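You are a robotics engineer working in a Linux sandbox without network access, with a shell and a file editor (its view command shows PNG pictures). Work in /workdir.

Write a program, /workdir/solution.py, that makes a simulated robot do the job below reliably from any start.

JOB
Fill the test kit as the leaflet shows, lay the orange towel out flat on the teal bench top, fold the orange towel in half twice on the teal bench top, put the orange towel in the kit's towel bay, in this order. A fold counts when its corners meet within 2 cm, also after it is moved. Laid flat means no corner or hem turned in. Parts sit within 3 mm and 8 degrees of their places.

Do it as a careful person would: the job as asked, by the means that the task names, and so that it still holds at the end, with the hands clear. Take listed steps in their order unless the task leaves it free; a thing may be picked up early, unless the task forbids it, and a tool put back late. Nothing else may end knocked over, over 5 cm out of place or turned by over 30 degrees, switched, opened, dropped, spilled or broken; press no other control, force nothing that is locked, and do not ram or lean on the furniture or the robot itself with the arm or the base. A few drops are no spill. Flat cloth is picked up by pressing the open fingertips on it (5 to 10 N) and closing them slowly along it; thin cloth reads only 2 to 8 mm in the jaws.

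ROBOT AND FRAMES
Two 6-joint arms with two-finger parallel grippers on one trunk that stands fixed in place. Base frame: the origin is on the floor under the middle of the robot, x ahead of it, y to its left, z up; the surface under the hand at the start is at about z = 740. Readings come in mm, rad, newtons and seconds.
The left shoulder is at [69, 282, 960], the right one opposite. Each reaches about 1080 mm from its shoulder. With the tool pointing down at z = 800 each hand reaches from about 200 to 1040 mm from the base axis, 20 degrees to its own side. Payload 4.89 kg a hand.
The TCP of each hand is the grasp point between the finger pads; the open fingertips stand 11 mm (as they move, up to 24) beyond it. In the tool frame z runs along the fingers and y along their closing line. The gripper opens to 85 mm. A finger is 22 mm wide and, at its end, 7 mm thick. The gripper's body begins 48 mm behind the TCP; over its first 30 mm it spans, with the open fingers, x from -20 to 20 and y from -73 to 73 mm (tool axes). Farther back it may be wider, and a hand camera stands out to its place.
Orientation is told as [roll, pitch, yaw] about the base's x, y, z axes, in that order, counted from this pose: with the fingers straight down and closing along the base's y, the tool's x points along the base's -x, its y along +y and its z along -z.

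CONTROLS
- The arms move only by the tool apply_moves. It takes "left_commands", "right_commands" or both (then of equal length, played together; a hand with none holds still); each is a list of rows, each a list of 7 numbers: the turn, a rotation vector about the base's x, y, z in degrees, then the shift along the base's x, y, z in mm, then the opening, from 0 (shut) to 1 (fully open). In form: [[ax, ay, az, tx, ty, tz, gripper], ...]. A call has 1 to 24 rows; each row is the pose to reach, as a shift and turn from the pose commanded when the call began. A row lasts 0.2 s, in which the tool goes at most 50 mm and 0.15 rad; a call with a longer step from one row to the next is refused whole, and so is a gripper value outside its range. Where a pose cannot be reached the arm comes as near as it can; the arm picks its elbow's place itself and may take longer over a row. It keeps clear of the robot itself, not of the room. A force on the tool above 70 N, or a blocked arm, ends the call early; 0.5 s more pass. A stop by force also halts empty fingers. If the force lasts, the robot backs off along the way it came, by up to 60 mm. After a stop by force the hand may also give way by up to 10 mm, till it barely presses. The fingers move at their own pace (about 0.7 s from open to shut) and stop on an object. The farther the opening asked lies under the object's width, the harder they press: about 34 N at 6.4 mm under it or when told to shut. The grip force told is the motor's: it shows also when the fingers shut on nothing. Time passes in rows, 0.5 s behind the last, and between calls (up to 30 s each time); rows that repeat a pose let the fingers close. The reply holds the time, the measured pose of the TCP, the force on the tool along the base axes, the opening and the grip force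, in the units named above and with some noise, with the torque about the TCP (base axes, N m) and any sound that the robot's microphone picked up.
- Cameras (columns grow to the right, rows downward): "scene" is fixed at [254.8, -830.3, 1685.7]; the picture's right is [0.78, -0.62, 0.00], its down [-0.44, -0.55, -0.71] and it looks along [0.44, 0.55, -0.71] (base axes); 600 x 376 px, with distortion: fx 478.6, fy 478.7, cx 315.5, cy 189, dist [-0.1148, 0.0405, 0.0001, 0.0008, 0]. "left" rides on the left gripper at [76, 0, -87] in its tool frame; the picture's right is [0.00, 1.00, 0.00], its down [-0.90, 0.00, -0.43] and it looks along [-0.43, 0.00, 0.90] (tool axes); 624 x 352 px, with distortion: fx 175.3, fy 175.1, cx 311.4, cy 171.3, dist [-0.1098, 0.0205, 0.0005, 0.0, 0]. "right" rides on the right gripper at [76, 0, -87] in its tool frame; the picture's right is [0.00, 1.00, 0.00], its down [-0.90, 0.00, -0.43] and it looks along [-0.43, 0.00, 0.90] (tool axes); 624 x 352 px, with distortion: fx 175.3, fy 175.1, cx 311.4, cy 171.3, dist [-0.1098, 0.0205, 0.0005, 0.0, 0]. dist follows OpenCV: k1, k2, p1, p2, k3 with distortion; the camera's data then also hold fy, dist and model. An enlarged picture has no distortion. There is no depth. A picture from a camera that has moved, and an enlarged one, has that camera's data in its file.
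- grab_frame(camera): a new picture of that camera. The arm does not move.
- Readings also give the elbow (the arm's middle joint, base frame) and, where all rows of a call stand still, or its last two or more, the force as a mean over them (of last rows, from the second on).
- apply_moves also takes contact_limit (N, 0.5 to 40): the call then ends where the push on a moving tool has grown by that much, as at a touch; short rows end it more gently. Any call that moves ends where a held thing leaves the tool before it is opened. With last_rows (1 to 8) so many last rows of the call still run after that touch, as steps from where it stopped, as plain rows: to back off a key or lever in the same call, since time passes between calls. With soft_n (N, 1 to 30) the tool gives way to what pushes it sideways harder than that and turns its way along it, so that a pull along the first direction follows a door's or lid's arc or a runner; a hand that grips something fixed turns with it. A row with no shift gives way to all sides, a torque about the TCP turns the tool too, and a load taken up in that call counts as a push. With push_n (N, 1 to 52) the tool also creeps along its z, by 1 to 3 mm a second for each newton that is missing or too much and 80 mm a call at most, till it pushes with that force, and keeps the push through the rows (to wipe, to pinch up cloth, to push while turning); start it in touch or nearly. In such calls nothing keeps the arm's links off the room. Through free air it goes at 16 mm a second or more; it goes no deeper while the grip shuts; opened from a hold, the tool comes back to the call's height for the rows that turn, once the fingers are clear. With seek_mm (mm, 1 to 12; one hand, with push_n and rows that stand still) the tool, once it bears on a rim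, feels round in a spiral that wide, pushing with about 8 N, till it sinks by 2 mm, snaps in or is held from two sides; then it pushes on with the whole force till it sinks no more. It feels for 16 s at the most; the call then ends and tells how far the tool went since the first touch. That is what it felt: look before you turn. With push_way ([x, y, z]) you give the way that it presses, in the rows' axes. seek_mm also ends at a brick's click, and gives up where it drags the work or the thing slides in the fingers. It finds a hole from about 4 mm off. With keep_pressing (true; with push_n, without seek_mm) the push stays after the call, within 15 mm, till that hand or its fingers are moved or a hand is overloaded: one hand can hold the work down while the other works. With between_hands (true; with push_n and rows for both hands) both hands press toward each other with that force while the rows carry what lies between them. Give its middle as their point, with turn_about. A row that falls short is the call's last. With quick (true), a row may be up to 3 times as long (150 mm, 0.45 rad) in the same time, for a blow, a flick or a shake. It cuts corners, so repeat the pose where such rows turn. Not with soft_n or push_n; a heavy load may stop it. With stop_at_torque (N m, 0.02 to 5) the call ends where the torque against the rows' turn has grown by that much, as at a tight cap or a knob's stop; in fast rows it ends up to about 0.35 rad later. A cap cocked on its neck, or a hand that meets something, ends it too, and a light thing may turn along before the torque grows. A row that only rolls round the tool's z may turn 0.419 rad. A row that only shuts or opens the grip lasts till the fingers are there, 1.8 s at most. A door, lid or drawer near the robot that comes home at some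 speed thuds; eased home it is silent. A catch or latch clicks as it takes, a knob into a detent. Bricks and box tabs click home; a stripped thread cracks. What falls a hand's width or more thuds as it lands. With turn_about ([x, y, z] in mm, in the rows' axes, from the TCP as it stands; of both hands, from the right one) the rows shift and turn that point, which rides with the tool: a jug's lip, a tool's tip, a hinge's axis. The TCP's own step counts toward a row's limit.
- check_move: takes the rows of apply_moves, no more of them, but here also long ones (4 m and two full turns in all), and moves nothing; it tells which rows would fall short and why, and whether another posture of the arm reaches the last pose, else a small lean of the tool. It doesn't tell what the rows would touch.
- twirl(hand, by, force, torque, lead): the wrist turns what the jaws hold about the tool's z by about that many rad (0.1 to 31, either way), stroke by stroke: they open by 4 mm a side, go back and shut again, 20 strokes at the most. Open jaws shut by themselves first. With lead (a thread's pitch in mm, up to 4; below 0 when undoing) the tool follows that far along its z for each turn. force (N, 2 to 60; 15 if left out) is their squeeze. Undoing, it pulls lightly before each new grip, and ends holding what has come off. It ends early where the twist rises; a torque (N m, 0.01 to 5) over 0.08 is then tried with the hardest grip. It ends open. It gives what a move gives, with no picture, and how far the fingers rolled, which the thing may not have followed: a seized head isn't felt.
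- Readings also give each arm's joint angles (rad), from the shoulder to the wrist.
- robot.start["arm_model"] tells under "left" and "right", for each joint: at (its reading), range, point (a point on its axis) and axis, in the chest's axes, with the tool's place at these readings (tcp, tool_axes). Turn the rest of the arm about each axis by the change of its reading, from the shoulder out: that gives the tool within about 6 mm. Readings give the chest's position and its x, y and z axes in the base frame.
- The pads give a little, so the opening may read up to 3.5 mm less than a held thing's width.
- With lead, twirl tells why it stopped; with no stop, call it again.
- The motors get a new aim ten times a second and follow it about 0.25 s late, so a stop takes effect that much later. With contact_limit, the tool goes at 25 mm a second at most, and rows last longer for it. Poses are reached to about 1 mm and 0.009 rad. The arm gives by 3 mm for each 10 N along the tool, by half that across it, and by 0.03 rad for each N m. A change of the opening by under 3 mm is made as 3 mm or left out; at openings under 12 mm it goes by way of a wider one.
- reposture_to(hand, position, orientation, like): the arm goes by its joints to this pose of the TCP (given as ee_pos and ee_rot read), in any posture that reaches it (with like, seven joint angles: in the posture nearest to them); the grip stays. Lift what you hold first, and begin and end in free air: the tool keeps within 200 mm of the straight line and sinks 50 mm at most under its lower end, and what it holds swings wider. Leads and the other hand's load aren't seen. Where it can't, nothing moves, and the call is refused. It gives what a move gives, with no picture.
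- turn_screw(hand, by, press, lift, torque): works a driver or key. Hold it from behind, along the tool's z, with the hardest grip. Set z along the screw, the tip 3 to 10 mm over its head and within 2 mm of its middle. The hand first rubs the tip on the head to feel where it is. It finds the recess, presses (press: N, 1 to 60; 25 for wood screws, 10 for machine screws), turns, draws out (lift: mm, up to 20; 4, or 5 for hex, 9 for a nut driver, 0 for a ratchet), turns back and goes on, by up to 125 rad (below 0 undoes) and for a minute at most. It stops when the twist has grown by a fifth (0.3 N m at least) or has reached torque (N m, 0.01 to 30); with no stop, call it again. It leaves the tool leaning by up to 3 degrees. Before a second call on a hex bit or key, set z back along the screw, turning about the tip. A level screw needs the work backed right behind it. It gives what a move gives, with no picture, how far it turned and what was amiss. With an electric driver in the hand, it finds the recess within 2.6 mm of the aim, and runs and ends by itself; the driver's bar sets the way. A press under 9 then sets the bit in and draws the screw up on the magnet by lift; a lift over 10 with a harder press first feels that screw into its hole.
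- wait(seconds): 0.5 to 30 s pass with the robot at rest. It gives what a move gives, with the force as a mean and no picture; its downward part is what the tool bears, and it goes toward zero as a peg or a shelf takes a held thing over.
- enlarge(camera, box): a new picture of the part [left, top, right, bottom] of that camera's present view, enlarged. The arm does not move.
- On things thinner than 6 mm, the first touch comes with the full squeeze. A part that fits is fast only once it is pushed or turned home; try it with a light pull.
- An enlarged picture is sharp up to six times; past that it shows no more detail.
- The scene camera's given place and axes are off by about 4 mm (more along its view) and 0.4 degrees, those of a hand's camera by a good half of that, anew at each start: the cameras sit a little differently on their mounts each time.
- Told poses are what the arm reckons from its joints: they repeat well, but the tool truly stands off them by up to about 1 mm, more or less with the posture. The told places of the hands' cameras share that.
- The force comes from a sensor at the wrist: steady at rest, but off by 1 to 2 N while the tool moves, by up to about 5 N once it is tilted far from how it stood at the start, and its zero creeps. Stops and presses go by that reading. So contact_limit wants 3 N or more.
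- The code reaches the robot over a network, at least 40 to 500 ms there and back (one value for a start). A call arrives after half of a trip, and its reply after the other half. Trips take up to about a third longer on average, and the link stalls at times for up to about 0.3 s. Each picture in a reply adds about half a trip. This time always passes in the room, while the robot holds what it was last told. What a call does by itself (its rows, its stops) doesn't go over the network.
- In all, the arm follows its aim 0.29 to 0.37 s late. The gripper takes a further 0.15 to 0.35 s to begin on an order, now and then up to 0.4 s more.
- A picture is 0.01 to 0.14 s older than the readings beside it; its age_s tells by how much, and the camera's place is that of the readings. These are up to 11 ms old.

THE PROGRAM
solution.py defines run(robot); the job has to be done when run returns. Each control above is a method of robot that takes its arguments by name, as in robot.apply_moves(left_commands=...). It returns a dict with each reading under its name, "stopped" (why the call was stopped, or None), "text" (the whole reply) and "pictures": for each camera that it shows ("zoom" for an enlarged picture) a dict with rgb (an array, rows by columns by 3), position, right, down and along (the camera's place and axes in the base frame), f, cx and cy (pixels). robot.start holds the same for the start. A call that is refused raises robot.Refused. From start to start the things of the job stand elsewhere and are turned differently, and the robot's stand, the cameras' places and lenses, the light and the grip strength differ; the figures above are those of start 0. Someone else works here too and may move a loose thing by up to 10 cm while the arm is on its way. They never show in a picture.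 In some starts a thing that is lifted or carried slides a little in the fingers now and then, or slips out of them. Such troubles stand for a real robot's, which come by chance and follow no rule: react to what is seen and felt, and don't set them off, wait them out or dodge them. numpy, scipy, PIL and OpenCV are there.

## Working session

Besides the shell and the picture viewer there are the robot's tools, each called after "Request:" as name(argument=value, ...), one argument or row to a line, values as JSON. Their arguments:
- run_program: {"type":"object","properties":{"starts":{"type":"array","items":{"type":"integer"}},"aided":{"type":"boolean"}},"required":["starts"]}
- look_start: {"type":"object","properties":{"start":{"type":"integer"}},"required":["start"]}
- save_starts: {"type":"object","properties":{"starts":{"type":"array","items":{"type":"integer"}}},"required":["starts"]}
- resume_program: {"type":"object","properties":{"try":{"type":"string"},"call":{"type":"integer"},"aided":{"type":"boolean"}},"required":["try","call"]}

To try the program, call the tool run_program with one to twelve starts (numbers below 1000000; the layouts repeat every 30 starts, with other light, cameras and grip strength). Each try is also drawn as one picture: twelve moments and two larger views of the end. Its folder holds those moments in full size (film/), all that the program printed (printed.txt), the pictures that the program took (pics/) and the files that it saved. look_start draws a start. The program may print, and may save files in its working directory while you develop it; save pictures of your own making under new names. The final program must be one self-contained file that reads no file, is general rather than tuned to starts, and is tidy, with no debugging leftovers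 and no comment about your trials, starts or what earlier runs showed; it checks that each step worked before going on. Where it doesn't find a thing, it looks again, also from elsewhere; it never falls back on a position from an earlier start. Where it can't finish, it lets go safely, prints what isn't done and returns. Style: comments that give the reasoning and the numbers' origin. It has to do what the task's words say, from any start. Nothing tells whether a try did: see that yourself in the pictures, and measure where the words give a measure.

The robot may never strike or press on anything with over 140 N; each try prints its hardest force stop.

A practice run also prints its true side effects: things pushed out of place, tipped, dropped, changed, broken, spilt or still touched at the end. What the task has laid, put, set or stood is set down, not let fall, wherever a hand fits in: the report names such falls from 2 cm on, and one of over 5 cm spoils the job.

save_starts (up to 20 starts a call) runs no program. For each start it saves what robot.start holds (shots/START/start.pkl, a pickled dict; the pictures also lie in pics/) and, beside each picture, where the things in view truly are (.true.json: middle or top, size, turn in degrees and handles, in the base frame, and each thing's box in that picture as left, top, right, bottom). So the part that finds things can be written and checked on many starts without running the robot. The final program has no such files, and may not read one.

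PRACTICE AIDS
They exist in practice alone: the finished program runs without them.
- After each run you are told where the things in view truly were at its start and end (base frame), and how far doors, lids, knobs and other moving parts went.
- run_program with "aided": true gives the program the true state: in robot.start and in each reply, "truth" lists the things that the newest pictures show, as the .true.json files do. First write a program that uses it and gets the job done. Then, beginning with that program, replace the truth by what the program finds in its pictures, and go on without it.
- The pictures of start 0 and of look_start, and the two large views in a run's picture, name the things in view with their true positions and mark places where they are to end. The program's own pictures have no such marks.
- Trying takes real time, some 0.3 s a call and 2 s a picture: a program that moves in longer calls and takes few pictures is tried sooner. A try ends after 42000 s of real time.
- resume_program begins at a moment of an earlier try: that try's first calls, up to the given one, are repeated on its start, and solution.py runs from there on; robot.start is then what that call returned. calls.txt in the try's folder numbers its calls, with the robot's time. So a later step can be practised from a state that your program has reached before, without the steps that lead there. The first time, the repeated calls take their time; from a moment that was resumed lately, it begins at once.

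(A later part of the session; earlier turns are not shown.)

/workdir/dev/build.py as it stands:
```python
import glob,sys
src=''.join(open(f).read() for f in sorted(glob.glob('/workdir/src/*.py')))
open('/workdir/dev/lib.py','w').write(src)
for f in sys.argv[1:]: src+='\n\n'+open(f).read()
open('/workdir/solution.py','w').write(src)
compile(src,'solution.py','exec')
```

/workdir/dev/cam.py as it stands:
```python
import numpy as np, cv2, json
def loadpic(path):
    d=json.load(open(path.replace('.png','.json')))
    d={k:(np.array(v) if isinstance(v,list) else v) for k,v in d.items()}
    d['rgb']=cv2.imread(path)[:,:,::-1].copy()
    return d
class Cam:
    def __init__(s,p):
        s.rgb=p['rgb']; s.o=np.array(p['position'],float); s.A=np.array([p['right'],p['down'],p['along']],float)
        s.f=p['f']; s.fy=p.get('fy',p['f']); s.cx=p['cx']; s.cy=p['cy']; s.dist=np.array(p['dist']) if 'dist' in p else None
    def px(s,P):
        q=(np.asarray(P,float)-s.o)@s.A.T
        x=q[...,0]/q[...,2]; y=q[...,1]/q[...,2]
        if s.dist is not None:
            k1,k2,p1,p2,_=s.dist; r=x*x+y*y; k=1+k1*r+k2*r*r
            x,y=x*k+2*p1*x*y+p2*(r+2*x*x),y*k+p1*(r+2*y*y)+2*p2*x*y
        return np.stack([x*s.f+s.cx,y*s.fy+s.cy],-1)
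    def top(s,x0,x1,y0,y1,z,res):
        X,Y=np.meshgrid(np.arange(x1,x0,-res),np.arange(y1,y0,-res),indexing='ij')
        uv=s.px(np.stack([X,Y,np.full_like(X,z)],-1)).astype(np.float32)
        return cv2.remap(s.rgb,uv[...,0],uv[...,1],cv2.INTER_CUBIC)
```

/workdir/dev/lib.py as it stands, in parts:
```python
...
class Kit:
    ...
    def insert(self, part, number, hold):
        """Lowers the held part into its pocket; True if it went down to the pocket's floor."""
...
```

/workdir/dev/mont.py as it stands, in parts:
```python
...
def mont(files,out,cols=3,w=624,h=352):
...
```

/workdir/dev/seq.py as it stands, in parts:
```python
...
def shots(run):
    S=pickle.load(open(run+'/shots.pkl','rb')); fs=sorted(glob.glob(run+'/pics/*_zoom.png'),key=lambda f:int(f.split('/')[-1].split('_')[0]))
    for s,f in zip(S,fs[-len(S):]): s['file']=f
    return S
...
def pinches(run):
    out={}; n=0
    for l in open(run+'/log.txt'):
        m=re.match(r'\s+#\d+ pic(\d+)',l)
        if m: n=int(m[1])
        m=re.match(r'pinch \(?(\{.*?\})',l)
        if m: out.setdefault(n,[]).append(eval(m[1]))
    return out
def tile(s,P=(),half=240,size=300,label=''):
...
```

Request:
run_program(
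  starts=[30,31,32,33,34,35,36,37,38,39,40,41],
  aided=true,
)

```text
start 30: the program ran to its end; ended at 392 s after 177 calls; force stops 1, the hardest at 75 N; side effects: none; picture: runs/017_start30/film.png
truly, at the start (base frame, mm): blue test gauge middle [508.0, 45.0, 755.0], turned -125.0 degrees; green test gauge middle [410.0, -153.0, 755.0], turned -144.0 degrees; red test gauge middle [662.0, -26.0, 755.0], turned -79.0 degrees; small test adapter middle [653.0, 71.0, 756.0], turned -102.0 degrees; test coupling middle [500.0, -47.0, 758.0], turned 111.0 degrees; medium test adapter middle [533.0, -139.0, 756.0], turned -115.0 degrees; test coupling middle [682.0, -178.0, 758.0], turned -141.0 degrees; large test adapter middle [685.0, -119.0, 756.0], turned 107.0 degrees; test coupling middle [589.0, -114.0, 758.0], turned 39.0 degrees; orange towel middle [543.0, 254.0, 754.0], its own corners [[600.0, 275.0, 741.0], [654.0, 211.0, 745.0], [460.0, 249.0, 741.0], [454.0, 353.0, 741.0]], 34% lying open; teal bench top top [700.0, -20.0, 740.0], turned -90.0 degrees; kit's towel bay top [622.0, -345.0, 744.0], turned -90.0 degrees; test kit case middle [558.0, -345.0, 754.0], turned -90.0 degrees; test kit leaflet middle [898.0, -186.0, 873.0], turned -90.0 degrees
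truly, at the end (base frame, mm): blue test gauge middle [506.0, 5.0, 755.0], turned 104.0 degrees; green test gauge middle [487.0, -344.0, 767.0], turned -93.0 degrees; red test gauge middle [487.0, -412.0, 767.0], turned -91.0 degrees; small test adapter middle [683.0, 328.0, 756.0], turned -152.0 degrees; test coupling middle [500.0, -51.0, 758.0], turned 110.0 degrees; medium test adapter middle [534.0, -144.0, 756.0], turned -113.0 degrees; test coupling middle [682.0, -178.0, 758.0], turned -141.0 degrees; large test adapter middle [691.0, -127.0, 756.0], turned 109.0 degrees; test coupling middle [576.0, -76.0, 750.0], turned -4.0 degrees; orange towel middle [620.0, -308.0, 754.0], its own corners [[539.0, -269.0, 758.0], [538.0, -244.0, 755.0], [527.0, -275.0, 763.0], [599.0, -269.0, 751.0]], 26% lying open; teal bench top top [700.0, -20.0, 740.0], turned -90.0 degrees; kit's towel bay top [622.0, -345.0, 744.0], turned -90.0 degrees; test kit case middle [558.0, -345.0, 754.0], turned -90.0 degrees; test kit leaflet middle [898.0, -186.0, 873.0], turned -90.0 degrees
KIT no blue part is to be seen on the bench
flat [0.33, 0.57, 0.77, 0.89, 0.95, 0.91]
[239, 128, 295, 147]
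[193, 161, 135, 169]
[153, 164, 171, 148]

start 31: the program ran to its end; ended at 346 s after 200 calls; force stops 0; side effects: none; picture: runs/017_start31/film.png
truly, at the start (base frame, mm): blue test gauge middle [652.0, 85.0, 755.0], turned 90.0 degrees; green test gauge middle [481.0, -119.0, 755.0], turned 121.0 degrees; red test gauge middle [544.0, -23.0, 755.0], turned -175.0 degrees; small test adapter middle [346.0, 92.0, 756.0], turned -11.0 degrees; test coupling middle [366.0, -61.0, 758.0], turned 129.0 degrees; medium test adapter middle [457.0, 152.0, 756.0], turned -38.0 degrees; test coupling middle [673.0, -120.0, 758.0], turned 51.0 degrees; large test adapter middle [436.0, -20.0, 756.0], turned -87.0 degrees; test coupling middle [429.0, 61.0, 758.0], turned 89.0 degrees; orange towel middle [522.0, 233.0, 755.0], its own corners [[570.0, 243.0, 741.0], [613.0, 189.0, 746.0], [436.0, 221.0, 741.0], [513.0, 322.0, 744.0]], 30% lying open; teal bench top top [650.0, 30.0, 740.0], turned -90.0 degrees; kit's towel bay top [572.0, -295.0, 744.0], turned -90.0 degrees; test kit leaflet middle [830.0, -134.0, 873.0], turned -88.0 degrees; test kit case middle [508.0, -295.0, 754.0], turned -90.0 degrees
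truly, at the end (base frame, mm): blue test gauge middle [437.0, -230.0, 767.0], turned -91.0 degrees; green test gauge middle [437.0, -297.0, 767.0], turned -89.0 degrees; red test gauge middle [437.0, -365.0, 767.0], turned -93.0 degrees; small test adapter middle [373.0, -245.0, 768.0], turned 25.0 degrees; test coupling middle [373.0, -346.0, 770.0], turned 129.0 degrees; medium test adapter middle [373.0, -312.0, 768.0], turned -39.0 degrees; test coupling middle [372.0, -280.0, 770.0], turned 49.0 degrees; large test adapter middle [373.0, -380.0, 768.0], turned -89.0 degrees; test coupling middle [373.0, -213.0, 770.0], turned 89.0 degrees; orange towel middle [573.0, -218.0, 759.0], its own corners [[524.0, -118.0, 741.0], [558.0, -136.0, 741.0], [476.0, -171.0, 759.0], [537.0, -217.0, 771.0]], 31% lying open; teal bench top top [650.0, 30.0, 740.0], turned -90.0 degrees; kit's towel bay top [572.0, -298.0, 744.0], turned -90.0 degrees; test kit case middle [508.0, -298.0, 754.0], turned -90.0 degrees; test kit leaflet middle [830.0, -134.0, 873.0], turned -88.0 degrees
flat [0.37, 0.68, 0.95, 0.96]
[146, 298, 150, 296]
[199, 145, 151, 168]
[175, 131, 199, 204]

start 32: the program ran to its end; ended at 402 s after 230 calls; force stops 0; side effects: none; picture: runs/017_start32/film.png
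truly, at the start (base frame, mm): blue test gauge middle [578.0, -77.0, 755.0], turned 122.0 degrees; green test gauge middle [658.0, -162.0, 755.0], turned -70.0 degrees; red test gauge middle [707.0, -72.0, 755.0], turned -17.0 degrees; small test adapter middle [604.0, 123.0, 756.0], turned -89.0 degrees; test coupling middle [493.0, -144.0, 758.0], turned -46.0 degrees; medium test adapter middle [532.0, 9.0, 756.0], turned 16.0 degrees; test coupling middle [629.0, 22.0, 758.0], turned 11.0 degrees; large test adapter middle [432.0, -47.0, 756.0], turned -84.0 degrees; test coupling middle [635.0, 73.0, 758.0], turned 38.0 degrees; orange towel middle [518.0, 266.0, 756.0], its own corners [[581.0, 296.0, 741.0], [634.0, 237.0, 749.0], [456.0, 250.0, 741.0], [427.0, 374.0, 744.0]], 39% lying open; teal bench top top [700.0, -20.0, 740.0], turned -90.0 degrees; kit's towel bay top [622.0, -345.0, 744.0], turned -90.0 degrees; test kit case middle [558.0, -345.0, 754.0], turned -90.0 degrees
truly, at the end (base frame, mm): blue test gauge middle [487.0, -278.0, 767.0], turned -92.0 degrees; green test gauge middle [487.0, -345.0, 767.0], turned -90.0 degrees; red test gauge middle [487.0, -414.0, 767.0], turned -91.0 degrees; small test adapter middle [421.0, -293.0, 768.0], turned -90.0 degrees; test coupling middle [422.0, -394.0, 770.0], turned -46.0 degrees; medium test adapter middle [422.0, -359.0, 768.0], turned 31.0 degrees; test coupling middle [423.0, -328.0, 770.0], turned 11.0 degrees; large test adapter middle [421.0, -427.0, 768.0], turned -88.0 degrees; test coupling middle [422.0, -261.0, 770.0], turned 37.0 degrees; orange towel middle [638.0, -282.0, 761.0], its own corners [[569.0, -249.0, 762.0], [640.0, -184.0, 776.0], [621.0, -185.0, 741.0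], [586.0, -220.0, 772.0]], 26% lying open; teal bench top top [700.0, -20.0, 740.0], turned -90.0 degrees; kit's towel bay top [622.0, -345.0, 744.0], turned -90.0 degrees; test kit case middle [558.0, -345.0, 754.0], turned -90.0 degrees; test kit leaflet middle [903.0, -209.0, 873.0], turned -87.0 degrees
flat [0.39, 0.83, 0.93, 0.93, 0.93, 0.95]
[149, 296, 147, 297]
[159, 147, 153, 167]
[144, 174, 168, 176]

start 33: the program ran to its end; ended at 362 s after 180 calls; force stops 0; side effects: none; picture: runs/017_start33/film.png
truly, at the start (base frame, mm): blue test gauge middle [688.0, -179.0, 755.0], turned -108.0 degrees; green test gauge middle [569.0, -178.0, 755.0], turned 5.0 degrees; red test gauge middle [601.0, -274.0, 755.0], turned 57.0 degrees; small test adapter middle [809.0, -110.0, 756.0], turned -131.0 degrees; test coupling middle [798.0, -241.0, 758.0], turned 157.0 degrees; medium test adapter middle [470.0, -295.0, 756.0], turned -24.0 degrees; test coupling middle [473.0, -30.0, 758.0], turned -33.0 degrees; large test adapter middle [795.0, -163.0, 756.0], turned -92.0 degrees; test coupling middle [593.0, -27.0, 758.0], turned 95.0 degrees; orange towel middle [568.0, 126.0, 755.0], its own corners [[624.0, 176.0, 741.0], [682.0, 121.0, 765.0], [490.0, 68.0, 741.0], [459.0, 184.0, 741.0]], 40% lying open; teal bench top top [750.0, -120.0, 740.0], turned -90.0 degrees; kit's towel bay top [672.0, -445.0, 744.0], turned -90.0 degrees; test kit case middle [608.0, -445.0, 754.0], turned -90.0 degrees
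truly, at the end (base frame, mm): blue test gauge middle [534.0, -379.0, 767.0], turned -92.0 degrees; green test gauge middle [531.0, -448.0, 767.0], turned -88.0 degrees; red test gauge middle [529.0, -514.0, 767.0], turned -88.0 degrees; small test adapter middle [468.0, -392.0, 768.0], turned -95.0 degrees; test coupling middle [464.0, -491.0, 770.0], turned 156.0 degrees; medium test adapter middle [466.0, -460.0, 768.0], turned -34.0 degrees; test coupling middle [466.0, -427.0, 770.0], turned -33.0 degrees; large test adapter middle [463.0, -527.0, 768.0], turned -91.0 degrees; test coupling middle [470.0, -361.0, 770.0], turned 96.0 degrees; orange towel middle [634.0, -66.0, 748.0], its own corners [[781.0, -9.0, 746.0], [663.0, -95.0, 741.0], [469.0, -130.0, 741.0], [644.0, -77.0, 741.0]], 38% lying open; teal bench top top [750.0, -120.0, 740.0], turned -90.0 degrees; kit's towel bay top [666.0, -452.0, 744.0], turned -92.0 degrees
not flat [0.38, 0.53, 0.5, 0.5, 0.38, 0.36]

start 34: the program ran to its end; ended at 469 s after 225 calls; force stops 0; side effects: none; picture: runs/017_start34/film.png
truly, at the start (base frame, mm): blue test gauge middle [656.0, -119.0, 755.0], turned 16.0 degrees; green test gauge middle [528.0, -83.0, 755.0], turned -138.0 degrees; red test gauge middle [543.0, 32.0, 755.0], turned 65.0 degrees; small test adapter middle [368.0, -9.0, 756.0], turned 133.0 degrees; test coupling middle [377.0, 61.0, 758.0], turned -124.0 degrees; medium test adapter middle [377.0, -83.0, 756.0], turned 130.0 degrees; test coupling middle [662.0, -31.0, 758.0], turned 139.0 degrees; large test adapter middle [665.0, -196.0, 756.0], turned 72.0 degrees; test coupling middle [440.0, 16.0, 758.0], turned -30.0 degrees; orange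 towel middle [427.0, 246.0, 753.0], its own corners [[481.0, 307.0, 741.0], [555.0, 262.0, 755.0], [341.0, 159.0, 741.0], [312.0, 299.0, 742.0]], 43% lying open; teal bench top top [600.0, -20.0, 740.0], turned -90.0 degrees; kit's towel bay top [522.0, -345.0, 744.0], turned -90.0 degrees; test kit case middle [458.0, -345.0, 754.0], turned -90.0 degrees; test kit leaflet middle [813.0, -195.0, 873.0], turned -90.0 degrees
truly, at the end (base frame, mm): blue test gauge middle [385.0, -281.0, 767.0], turned -90.0 degrees; green test gauge middle [385.0, -349.0, 767.0], turned -89.0 degrees; red test gauge middle [383.0, -417.0, 767.0], turned -84.0 degrees; small test adapter middle [321.0, -295.0, 768.0], turned 153.0 degrees; test coupling middle [320.0, -329.0, 770.0], turned -122.0 degrees; medium test adapter middle [319.0, -362.0, 768.0], turned 149.0 degrees; test coupling middle [320.0, -263.0, 770.0], turned 139.0 degrees; large test adapter middle [317.0, -429.0, 768.0], turned 92.0 degrees; test coupling middle [318.0, -395.0, 770.0], turned 19.0 degrees; orange towel middle [529.0, -326.0, 753.0], its own corners [[452.0, -278.0, 745.0], [457.0, -287.0, 745.0], [482.0, -249.0, 759.0], [484.0, -248.0, 774.0]], 24% lying open; teal bench top top [600.0, -20.0, 740.0], turned -90.0 degrees; kit's towel bay top [519.0, -352.0, 744.0], turned -91.0 degrees; test kit case middle [455.0, -350.0, 754.0], turned -91.0 degrees; test kit leaflet middle [813.0, -195.0, 873.0], turned -90.0 degrees
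flat [0.41, 0.67, 0.94, 0.94, 0.94, 0.95]
[149, 295, 149, 310]
[187, 148, 149, 152]
[154, 156, 155, 154]

start 35: the program ran to its end; ended at 466 s after 241 calls; force stops 0; side effects: none; picture: runs/017_start35/film.png
truly, at the start (base frame, mm): blue test gauge middle [538.0, 10.0, 755.0], turned 173.0 degrees; green test gauge middle [493.0, 103.0, 755.0], turned -23.0 degrees; red test gauge middle [685.0, 30.0, 755.0], turned -93.0 degrees; small test adapter middle [793.0, 110.0, 756.0], turned -55.0 degrees; test coupling middle [754.0, -7.0, 758.0], turned -62.0 degrees; medium test adapter middle [649.0, 118.0, 756.0], turned 121.0 degrees; test coupling middle [802.0, 34.0, 758.0], turned 118.0 degrees; large test adapter middle [639.0, -78.0, 756.0], turned -177.0 degrees; test coupling middle [758.0, -87.0, 758.0], turned 155.0 degrees; orange towel middle [639.0, 288.0, 755.0], its own corners [[692.0, 291.0, 741.0], [739.0, 235.0, 742.0], [552.0, 299.0, 741.0], [653.0, 374.0, 741.0]], 31% lying open; teal bench top top [750.0, 30.0, 740.0], turned -90.0 degrees; kit's towel bay top [672.0, -295.0, 744.0], turned -90.0 degrees; test kit case middle [608.0, -295.0, 754.0], turned -90.0 degrees; test kit leaflet middle [956.0, -96.0, 873.0], turned -87.0 degrees
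truly, at the end (base frame, mm): blue test gauge middle [538.0, -227.0, 767.0], turned -92.0 degrees; green test gauge middle [537.0, -296.0, 767.0], turned -92.0 degrees; red test gauge middle [536.0, -365.0, 767.0], turned -92.0 degrees; small test adapter middle [471.0, -244.0, 768.0], turned -29.0 degrees; test coupling middle [472.0, -278.0, 770.0], turned -62.0 degrees; medium test adapter middle [473.0, -311.0, 768.0], turned 91.0 degrees; test coupling middle [473.0, -212.0, 770.0], turned 118.0 degrees; large test adapter middle [472.0, -378.0, 768.0], turned 149.0 degrees; test coupling middle [471.0, -344.0, 770.0], turned -159.0 degrees; orange towel middle [670.0, -263.0, 750.0], its own corners [[583.0, -218.0, 745.0], [614.0, -194.0, 768.0], [607.0, -195.0, 760.0], [609.0, -194.0, 761.0]], 28% lying open; teal bench top top [750.0, 30.0, 740.0], turned -90.0 degrees; kit's towel bay top [672.0, -297.0, 744.0], turned -91.0 degrees; test kit case middle [608.0, -297.0, 754.0], turned -91.0 degrees; test kit leaflet middle [956.0, -96.0, 873.0], turned -87.0 degrees
flat [0.29, 0.55, 0.93, 0.92, 0.88, 0.95, 0.96]
[148, 295, 148, 297]
[151, 150, 150, 154]
[152, 150, 157, 185]

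start 36: the program ran to its end; ended at 326 s after 188 calls; force stops 0; side effects: none; picture: runs/017_start36/film.png
truly, at the start (base frame, mm): blue test gauge middle [443.0, 19.0, 755.0], turned -28.0 degrees; green test gauge middle [623.0, -169.0, 755.0], turned 123.0 degrees; red test gauge middle [363.0, -100.0, 755.0], turned -56.0 degrees; small test adapter middle [368.0, 0.0, 756.0], turned -1.0 degrees; test coupling middle [647.0, 52.0, 758.0], turned -92.0 degrees; medium test adapter middle [568.0, 85.0, 756.0], turned 58.0 degrees; test coupling middle [531.0, -78.0, 758.0], turned 7.0 degrees; large test adapter middle [527.0, -170.0, 756.0], turned 35.0 degrees; test coupling middle [588.0, -105.0, 758.0], turned -122.0 degrees; orange towel middle [458.0, 249.0, 759.0], its own corners [[507.0, 277.0, 741.0], [552.0, 219.0, 774.0], [363.0, 202.0, 741.0], [435.0, 330.0, 776.0]], 29% lying open; teal bench top top [650.0, -20.0, 740.0], turned -90.0 degrees; kit's towel bay top [572.0, -345.0, 744.0], turned -90.0 degrees; test kit leaflet middle [847.0, -227.0, 873.0], turned -88.0 degrees; test kit case middle [508.0, -345.0, 754.0], turned -90.0 degrees
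truly, at the end (base frame, mm): blue test gauge middle [438.0, -277.0, 767.0], turned -88.0 degrees; green test gauge middle [437.0, -344.0, 767.0], turned -89.0 degrees; red test gauge middle [438.0, -413.0, 767.0], turned -90.0 degrees; small test adapter middle [373.0, -293.0, 768.0], turned 27.0 degrees; test coupling middle [373.0, -261.0, 770.0], turned -93.0 degrees; medium test adapter middle [373.0, -359.0, 768.0], turned 92.0 degrees; test coupling middle [373.0, -393.0, 770.0], turned 48.0 degrees; large test adapter middle [373.0, -427.0, 768.0], turned 30.0 degrees; test coupling middle [373.0, -327.0, 770.0], turned -121.0 degrees; orange towel middle [509.0, -54.0, 745.0], its own corners [[398.0, 104.0, 745.0], [373.0, -184.0, 743.0], [594.0, -203.0, 751.0], [541.0, 59.0, 752.0]], 72% lying open; teal bench top top [650.0, -20.0, 740.0], turned -90.0 degrees; kit's towel bay top [573.0, -345.0, 744.0], turned -90.0 degrees; test kit case middle [509.0, -345.0, 754.0], turned -90.0 degrees
not flat [0.28, 0.49, 0.47, 0.46, 0.29, 0.7]

start 37: the program ran to its end; ended at 370 s after 209 calls; force stops 0; side effects: none; picture: runs/017_start37/film.png
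truly, at the start (base frame, mm): blue test gauge middle [627.0, 0.0, 755.0], turned 179.0 degrees; green test gauge middle [728.0, 89.0, 755.0], turned 164.0 degrees; red test gauge middle [489.0, 105.0, 755.0], turned 92.0 degrees; small test adapter middle [430.0, 124.0, 756.0], turned 85.0 degrees; test coupling middle [722.0, 29.0, 758.0], turned -23.0 degrees; medium test adapter middle [604.0, 115.0, 756.0], turned 15.0 degrees; test coupling middle [601.0, 68.0, 758.0], turned -26.0 degrees; large test adapter middle [414.0, -106.0, 756.0], turned 156.0 degrees; test coupling middle [518.0, 46.0, 758.0], turned 64.0 degrees; orange towel middle [524.0, 271.0, 756.0], its own corners [[575.0, 297.0, 741.0], [634.0, 261.0, 754.0], [441.0, 216.0, 741.0], [484.0, 356.0, 755.0]], 32% lying open; teal bench top top [700.0, 30.0, 740.0], turned -90.0 degrees; kit's towel bay top [622.0, -295.0, 744.0], turned -90.0 degrees; test kit case middle [558.0, -295.0, 754.0], turned -90.0 degrees; test kit leaflet middle [902.0, -118.0, 873.0], turned -88.0 degrees
truly, at the end (base frame, mm): blue test gauge middle [487.0, -230.0, 767.0], turned -91.0 degrees; green test gauge middle [487.0, -298.0, 767.0], turned -92.0 degrees; red test gauge middle [487.0, -366.0, 767.0], turned -90.0 degrees; small test adapter middle [423.0, -246.0, 768.0], turned 92.0 degrees; test coupling middle [721.0, 31.0, 750.0], turned -44.0 degrees; medium test adapter middle [422.0, -313.0, 768.0], turned 29.0 degrees; test coupling middle [423.0, -281.0, 770.0], turned -26.0 degrees; large test adapter middle [423.0, -380.0, 768.0], turned 153.0 degrees; test coupling middle [423.0, -347.0, 770.0], turned 68.0 degrees; orange towel middle [542.0, -24.0, 754.0], its own corners [[623.0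, 7.0, 741.0], [543.0, -104.0, 743.0], [542.0, -52.0, 741.0], [507.0, 66.0, 741.0]], 35% lying open; teal bench top top [700.0, 30.0, 740.0], turned -90.0 degrees; kit's towel bay top [622.0, -298.0, 744.0], turned -90.0 degrees; test kit leaflet middle [902.0, -118.0, 873.0], turned -88.0 degrees
KIT no upright coupling part could be found
not flat [0.31, 0.41, 0.46, 0.46, 0.28, 0.33]

start 38: the program ran to its end; ended at 508 s after 227 calls; force stops 0; side effects: none; picture: runs/017_start38/film.png
truly, at the start (base frame, mm): blue test gauge middle [482.0, 67.0, 755.0], turned 17.0 degrees; green test gauge middle [659.0, -4.0, 755.0], turned -89.0 degrees; red test gauge middle [677.0, -151.0, 755.0], turned 83.0 degrees; small test adapter middle [826.0, -16.0, 756.0], turned 130.0 degrees; test coupling middle [483.0, -79.0, 758.0], turned -13.0 degrees; medium test adapter middle [805.0, -203.0, 756.0], turned -34.0 degrees; test coupling middle [574.0, 47.0, 758.0], turned -122.0 degrees; large test adapter middle [665.0, 105.0, 756.0], turned 4.0 degrees; test coupling middle [756.0, -137.0, 758.0], turned -154.0 degrees; orange towel middle [557.0, 245.0, 753.0], its own corners [[611.0, 255.0, 741.0], [658.0, 204.0, 743.0], [467.0, 221.0, 741.0], [535.0, 322.0, 747.0]], 33% lying open; teal bench top top [750.0, -20.0, 740.0], turned -90.0 degrees; kit's towel bay top [672.0, -345.0, 744.0], turned -90.0 degrees; test kit case middle [608.0, -345.0, 754.0], turned -90.0 degrees
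truly, at the end (base frame, mm): blue test gauge middle [539.0, -278.0, 767.0], turned -89.0 degrees; green test gauge middle [538.0, -344.0, 767.0], turned -90.0 degrees; red test gauge middle [536.0, -413.0, 767.0], turned -90.0 degrees; small test adapter middle [474.0, -291.0, 768.0], turned 148.0 degrees; test coupling middle [472.0, -393.0, 770.0], turned -14.0 degrees; medium test adapter middle [472.0, -358.0, 768.0], turned -34.0 degrees; test coupling middle [475.0, -260.0, 770.0], turned -123.0 degrees; large test adapter middle [471.0, -426.0, 768.0], turned 28.0 degrees; test coupling middle [473.0, -326.0, 770.0], turned -154.0 degrees; orange towel middle [677.0, -270.0, 764.0], its own corners [[657.0, -180.0, 741.0], [599.0, -212.0, 741.0], [610.0, -266.0, 754.0], [671.0, -173.0, 760.0]], 29% lying open; teal bench top top [750.0, -20.0, 740.0], turned -90.0 degrees; kit's towel bay top [672.0, -348.0, 744.0], turned -91.0 degrees; test kit case middle [608.0, -346.0, 754.0], turned -91.0 degrees; test kit leaflet middle [968.0, -160.0, 873.0], turned -92.0 degrees
flat [0.33, 0.55, 0.72, 0.94, 0.95, 0.95]
[295, 150, 298, 145]
[144, 218, 213, 144]
[192, 194, 143, 165]

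start 39: the program ran to its end; ended at 434 s after 225 calls; force stops 0; side effects: none; picture: runs/017_start39/film.png
truly, at the start (base frame, mm): blue test gauge middle [586.0, -121.0, 755.0], turned -35.0 degrees; green test gauge middle [571.0, 12.0, 755.0], turned 15.0 degrees; red test gauge middle [691.0, -105.0, 755.0], turned -44.0 degrees; small test adapter middle [705.0, 8.0, 756.0], turned 56.0 degrees; test coupling middle [660.0, -251.0, 758.0], turned -150.0 degrees; medium test adapter middle [500.0, -74.0, 756.0], turned -52.0 degrees; test coupling middle [784.0, -225.0, 758.0], turned 83.0 degrees; large test adapter middle [497.0, -10.0, 756.0], turned -95.0 degrees; test coupling middle [591.0, -203.0, 758.0], turned -119.0 degrees; orange towel middle [577.0, 217.0, 757.0], its own corners [[630.0, 221.0, 741.0], [674.0, 156.0, 748.0], [469.0, 214.0, 741.0], [553.0, 302.0, 755.0]], 31% lying open; teal bench top top [750.0, -70.0, 740.0], turned -90.0 degrees; kit's towel bay top [672.0, -395.0, 744.0], turned -90.0 degrees; test kit case middle [608.0, -395.0, 754.0], turned -90.0 degrees
truly, at the end (base frame, mm): blue test gauge middle [543.0, -327.0, 767.0], turned -90.0 degrees; green test gauge middle [540.0, -396.0, 767.0], turned -89.0 degrees; red test gauge middle [535.0, -463.0, 767.0], turned -92.0 degrees; small test adapter middle [478.0, -340.0, 768.0], turned 90.0 degrees; test coupling middle [471.0, -439.0, 770.0], turned -106.0 degrees; medium test adapter middle [472.0, -406.0, 768.0], turned -35.0 degrees; test coupling middle [480.0, -307.0, 770.0], turned 83.0 degrees; large test adapter middle [468.0, -473.0, 768.0], turned -93.0 degrees; test coupling middle [476.0, -372.0, 770.0], turned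 -119.0 degrees; orange towel middle [676.0, -379.0, 750.0], its own corners [[638.0, -308.0, 750.0], [625.0, -301.0, 747.0], [619.0, -307.0, 746.0], [628.0, -298.0, 745.0]], 24% lying open; teal bench top top [750.0, -70.0, 740.0], turned -90.0 degrees; kit's towel bay top [673.0, -405.0, 744.0], turned -94.0 degrees; test kit case middle [609.0, -400.0, 754.0], turned -94.0 degrees; test kit leaflet middle [952.0, -152.0, 873.0], turned -86.0 degrees
flat [0.31, 0.64, 0.94, 0.95, 0.95, 0.97]
[150, 298, 149, 299]
[152, 152, 148, 146]
[153, 134, 153, 149]

start 40: the program ran to its end; ended at 460 s after 223 calls; force stops 0; side effects: none; picture: runs/017_start40/film.png
truly, at the start (base frame, mm): blue test gauge middle [739.0, -122.0, 755.0], turned -118.0 degrees; green test gauge middle [754.0, 15.0, 755.0], turned 158.0 degrees; red test gauge middle [649.0, -86.0, 755.0], turned -151.0 degrees; small test adapter middle [582.0, -103.0, 756.0], turned 155.0 degrees; test coupling middle [479.0, -111.0, 758.0], turned 87.0 degrees; medium test adapter middle [523.0, -85.0, 756.0], turned 139.0 degrees; test coupling middle [476.0, -151.0, 758.0], turned -84.0 degrees; large test adapter middle [570.0, -164.0, 756.0], turned 73.0 degrees; test coupling middle [493.0, -195.0, 758.0], turned 14.0 degrees; orange towel middle [588.0, 197.0, 754.0], its own corners [[641.0, 210.0, 741.0], [693.0, 154.0, 745.0], [493.0, 188.0, 741.0], [575.0, 273.0, 745.0]], 33% lying open; teal bench top top [750.0, -20.0, 740.0], turned -90.0 degrees; kit's towel bay top [672.0, -345.0, 744.0], turned -90.0 degrees; test kit case middle [608.0, -345.0, 754.0], turned -90.0 degrees; test kit leaflet middle [944.0, -231.0, 873.0], turned -83.0 degrees
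truly, at the end (base frame, mm): blue test gauge middle [539.0, -274.0, 767.0], turned -92.0 degrees; green test gauge middle [537.0, -344.0, 767.0], turned -91.0 degrees; red test gauge middle [536.0, -410.0, 767.0], turned -94.0 degrees; small test adapter middle [473.0, -289.0, 768.0], turned 145.0 degrees; test coupling middle [473.0, -257.0, 770.0], turned 88.0 degrees; medium test adapter middle [472.0, -356.0, 768.0], turned 142.0 degrees; test coupling middle [472.0, -323.0, 770.0], turned -84.0 degrees; large test adapter middle [471.0, -423.0, 768.0], turned 85.0 degrees; test coupling middle [471.0, -389.0, 770.0], turned 14.0 degrees; orange towel middle [690.0, -324.0, 756.0], its own corners [[597.0, -280.0, 745.0], [687.0, -241.0, 777.0], [665.0, -242.0, 764.0], [625.0, -279.0, 745.0]], 26% lying open; teal bench top top [750.0, -20.0, 740.0], turned -90.0 degrees; kit's towel bay top [672.0, -346.0, 744.0], turned -91.0 degrees; test kit case middle [608.0, -344.0, 754.0], turned -91.0 degrees; test kit leaflet middle [944.0, -231.0, 873.0], turned -83.0 degrees
flat [0.32, 0.63, 0.87, 0.84, 0.95, 0.95]
[297, 150, 297, 149]
[149, 198, 190, 133]
[172, 150, 138, 208]

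start 41: the program ran to its end; ended at 315 s after 176 calls; force stops 0; side effects: none; picture: runs/017_start41/film.png
truly, at the start (base frame, mm): blue test gauge middle [337.0, -27.0, 755.0], turned -151.0 degrees; green test gauge middle [566.0, -119.0, 755.0], turned -114.0 degrees; red test gauge middle [481.0, 24.0, 755.0], turned 85.0 degrees; small test adapter middle [571.0, -254.0, 756.0], turned -44.0 degrees; test coupling middle [591.0, -52.0, 758.0], turned -157.0 degrees; medium test adapter middle [331.0, -148.0, 756.0], turned 15.0 degrees; test coupling middle [445.0, -95.0, 758.0], turned -14.0 degrees; large test adapter middle [515.0, -247.0, 756.0], turned 86.0 degrees; test coupling middle [495.0, -134.0, 758.0], turned -37.0 degrees; orange towel middle [402.0, 125.0, 758.0], its own corners [[458.0, 141.0, 741.0], [507.0, 86.0, 765.0], [302.0, 96.0, 741.0], [382.0, 212.0, 765.0]], 31% lying open; teal bench top top [600.0, -70.0, 740.0], turned -90.0 degrees; kit's towel bay top [522.0, -395.0, 744.0], turned -90.0 degrees; test kit case middle [458.0, -395.0, 754.0], turned -90.0 degrees; test kit leaflet middle [764.0, -44.0, 873.0], turned -93.0 degrees
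truly, at the end (base frame, mm): blue test gauge middle [391.0, -328.0, 767.0], turned -93.0 degrees; green test gauge middle [390.0, -395.0, 767.0], turned -92.0 degrees; red test gauge middle [388.0, -464.0, 767.0], turned -87.0 degrees; small test adapter middle [326.0, -343.0, 768.0], turned -34.0 degrees; test coupling middle [326.0, -311.0, 770.0], turned -158.0 degrees; medium test adapter middle [325.0, -409.0, 768.0], turned 34.0 degrees; test coupling middle [325.0, -376.0, 770.0], turned -14.0 degrees; large test adapter middle [323.0, -477.0, 768.0], turned 90.0 degrees; test coupling middle [325.0, -442.0, 770.0], turned -32.0 degrees; orange towel middle [433.0, 199.0, 748.0], its own corners [[336.0, 49.0, 741.0], [568.0, 123.0, 741.0], [540.0, 183.0, 742.0], [343.0, 238.0, 752.0]], 56% lying open; teal bench top top [600.0, -70.0, 740.0], turned -90.0 degrees; kit's towel bay top [525.0, -397.0, 744.0], turned -91.0 degrees; test kit leaflet middle [764.0, -44.0, 873.0], turned -93.0 degrees
not flat [0.3, 0.58, 0.57, 0.57, 0.38, 0.54]
```

```bash
cd /workdir
python3 dev/build.py; cat > dev/sq.py <<'EOF'
"""python3 dev/sq.py COLS SIZE runs... : observe shots up to the first fold, one row a run"""
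import sys; sys.path.insert(0,'/workdir/dev')
from seq import *
cols,size=int(sys.argv[1]),int(sys.argv[2]); ims=[]
for run in sys.argv[3:]:
    S=shots(run); P=pinches(run); row=[]
    end=min([i for i,s in enumerate(S) if s['tag']=='close']+[len(S)+1])
    idx=[i for i,s in enumerate(S) if s['tag']=='observe' and i<end-1 and (i+1>=len(S) or S[i+1]['tag']!='observe' or i in P)]
    for i,j in zip(idx,idx[1:]+[idx[-1]+1]):
        row.append(tile(S[i],sum([P.get(k,[]) for k in range(i,j)],[])[:1],half=205,size=size,label=run.split('start')[-1]+f' p{i}'))
    while len(row)%cols: row.append(np.zeros((size,size,3),np.uint8))
    ims+=row
mont(ims,'/workdir/out/a.png',cols,size,size)
EOF
python3 dev/sq.py 7 270 runs/017_start3{1,2,4,5,8,9} runs/017_start40
```

```text
(no output)
```

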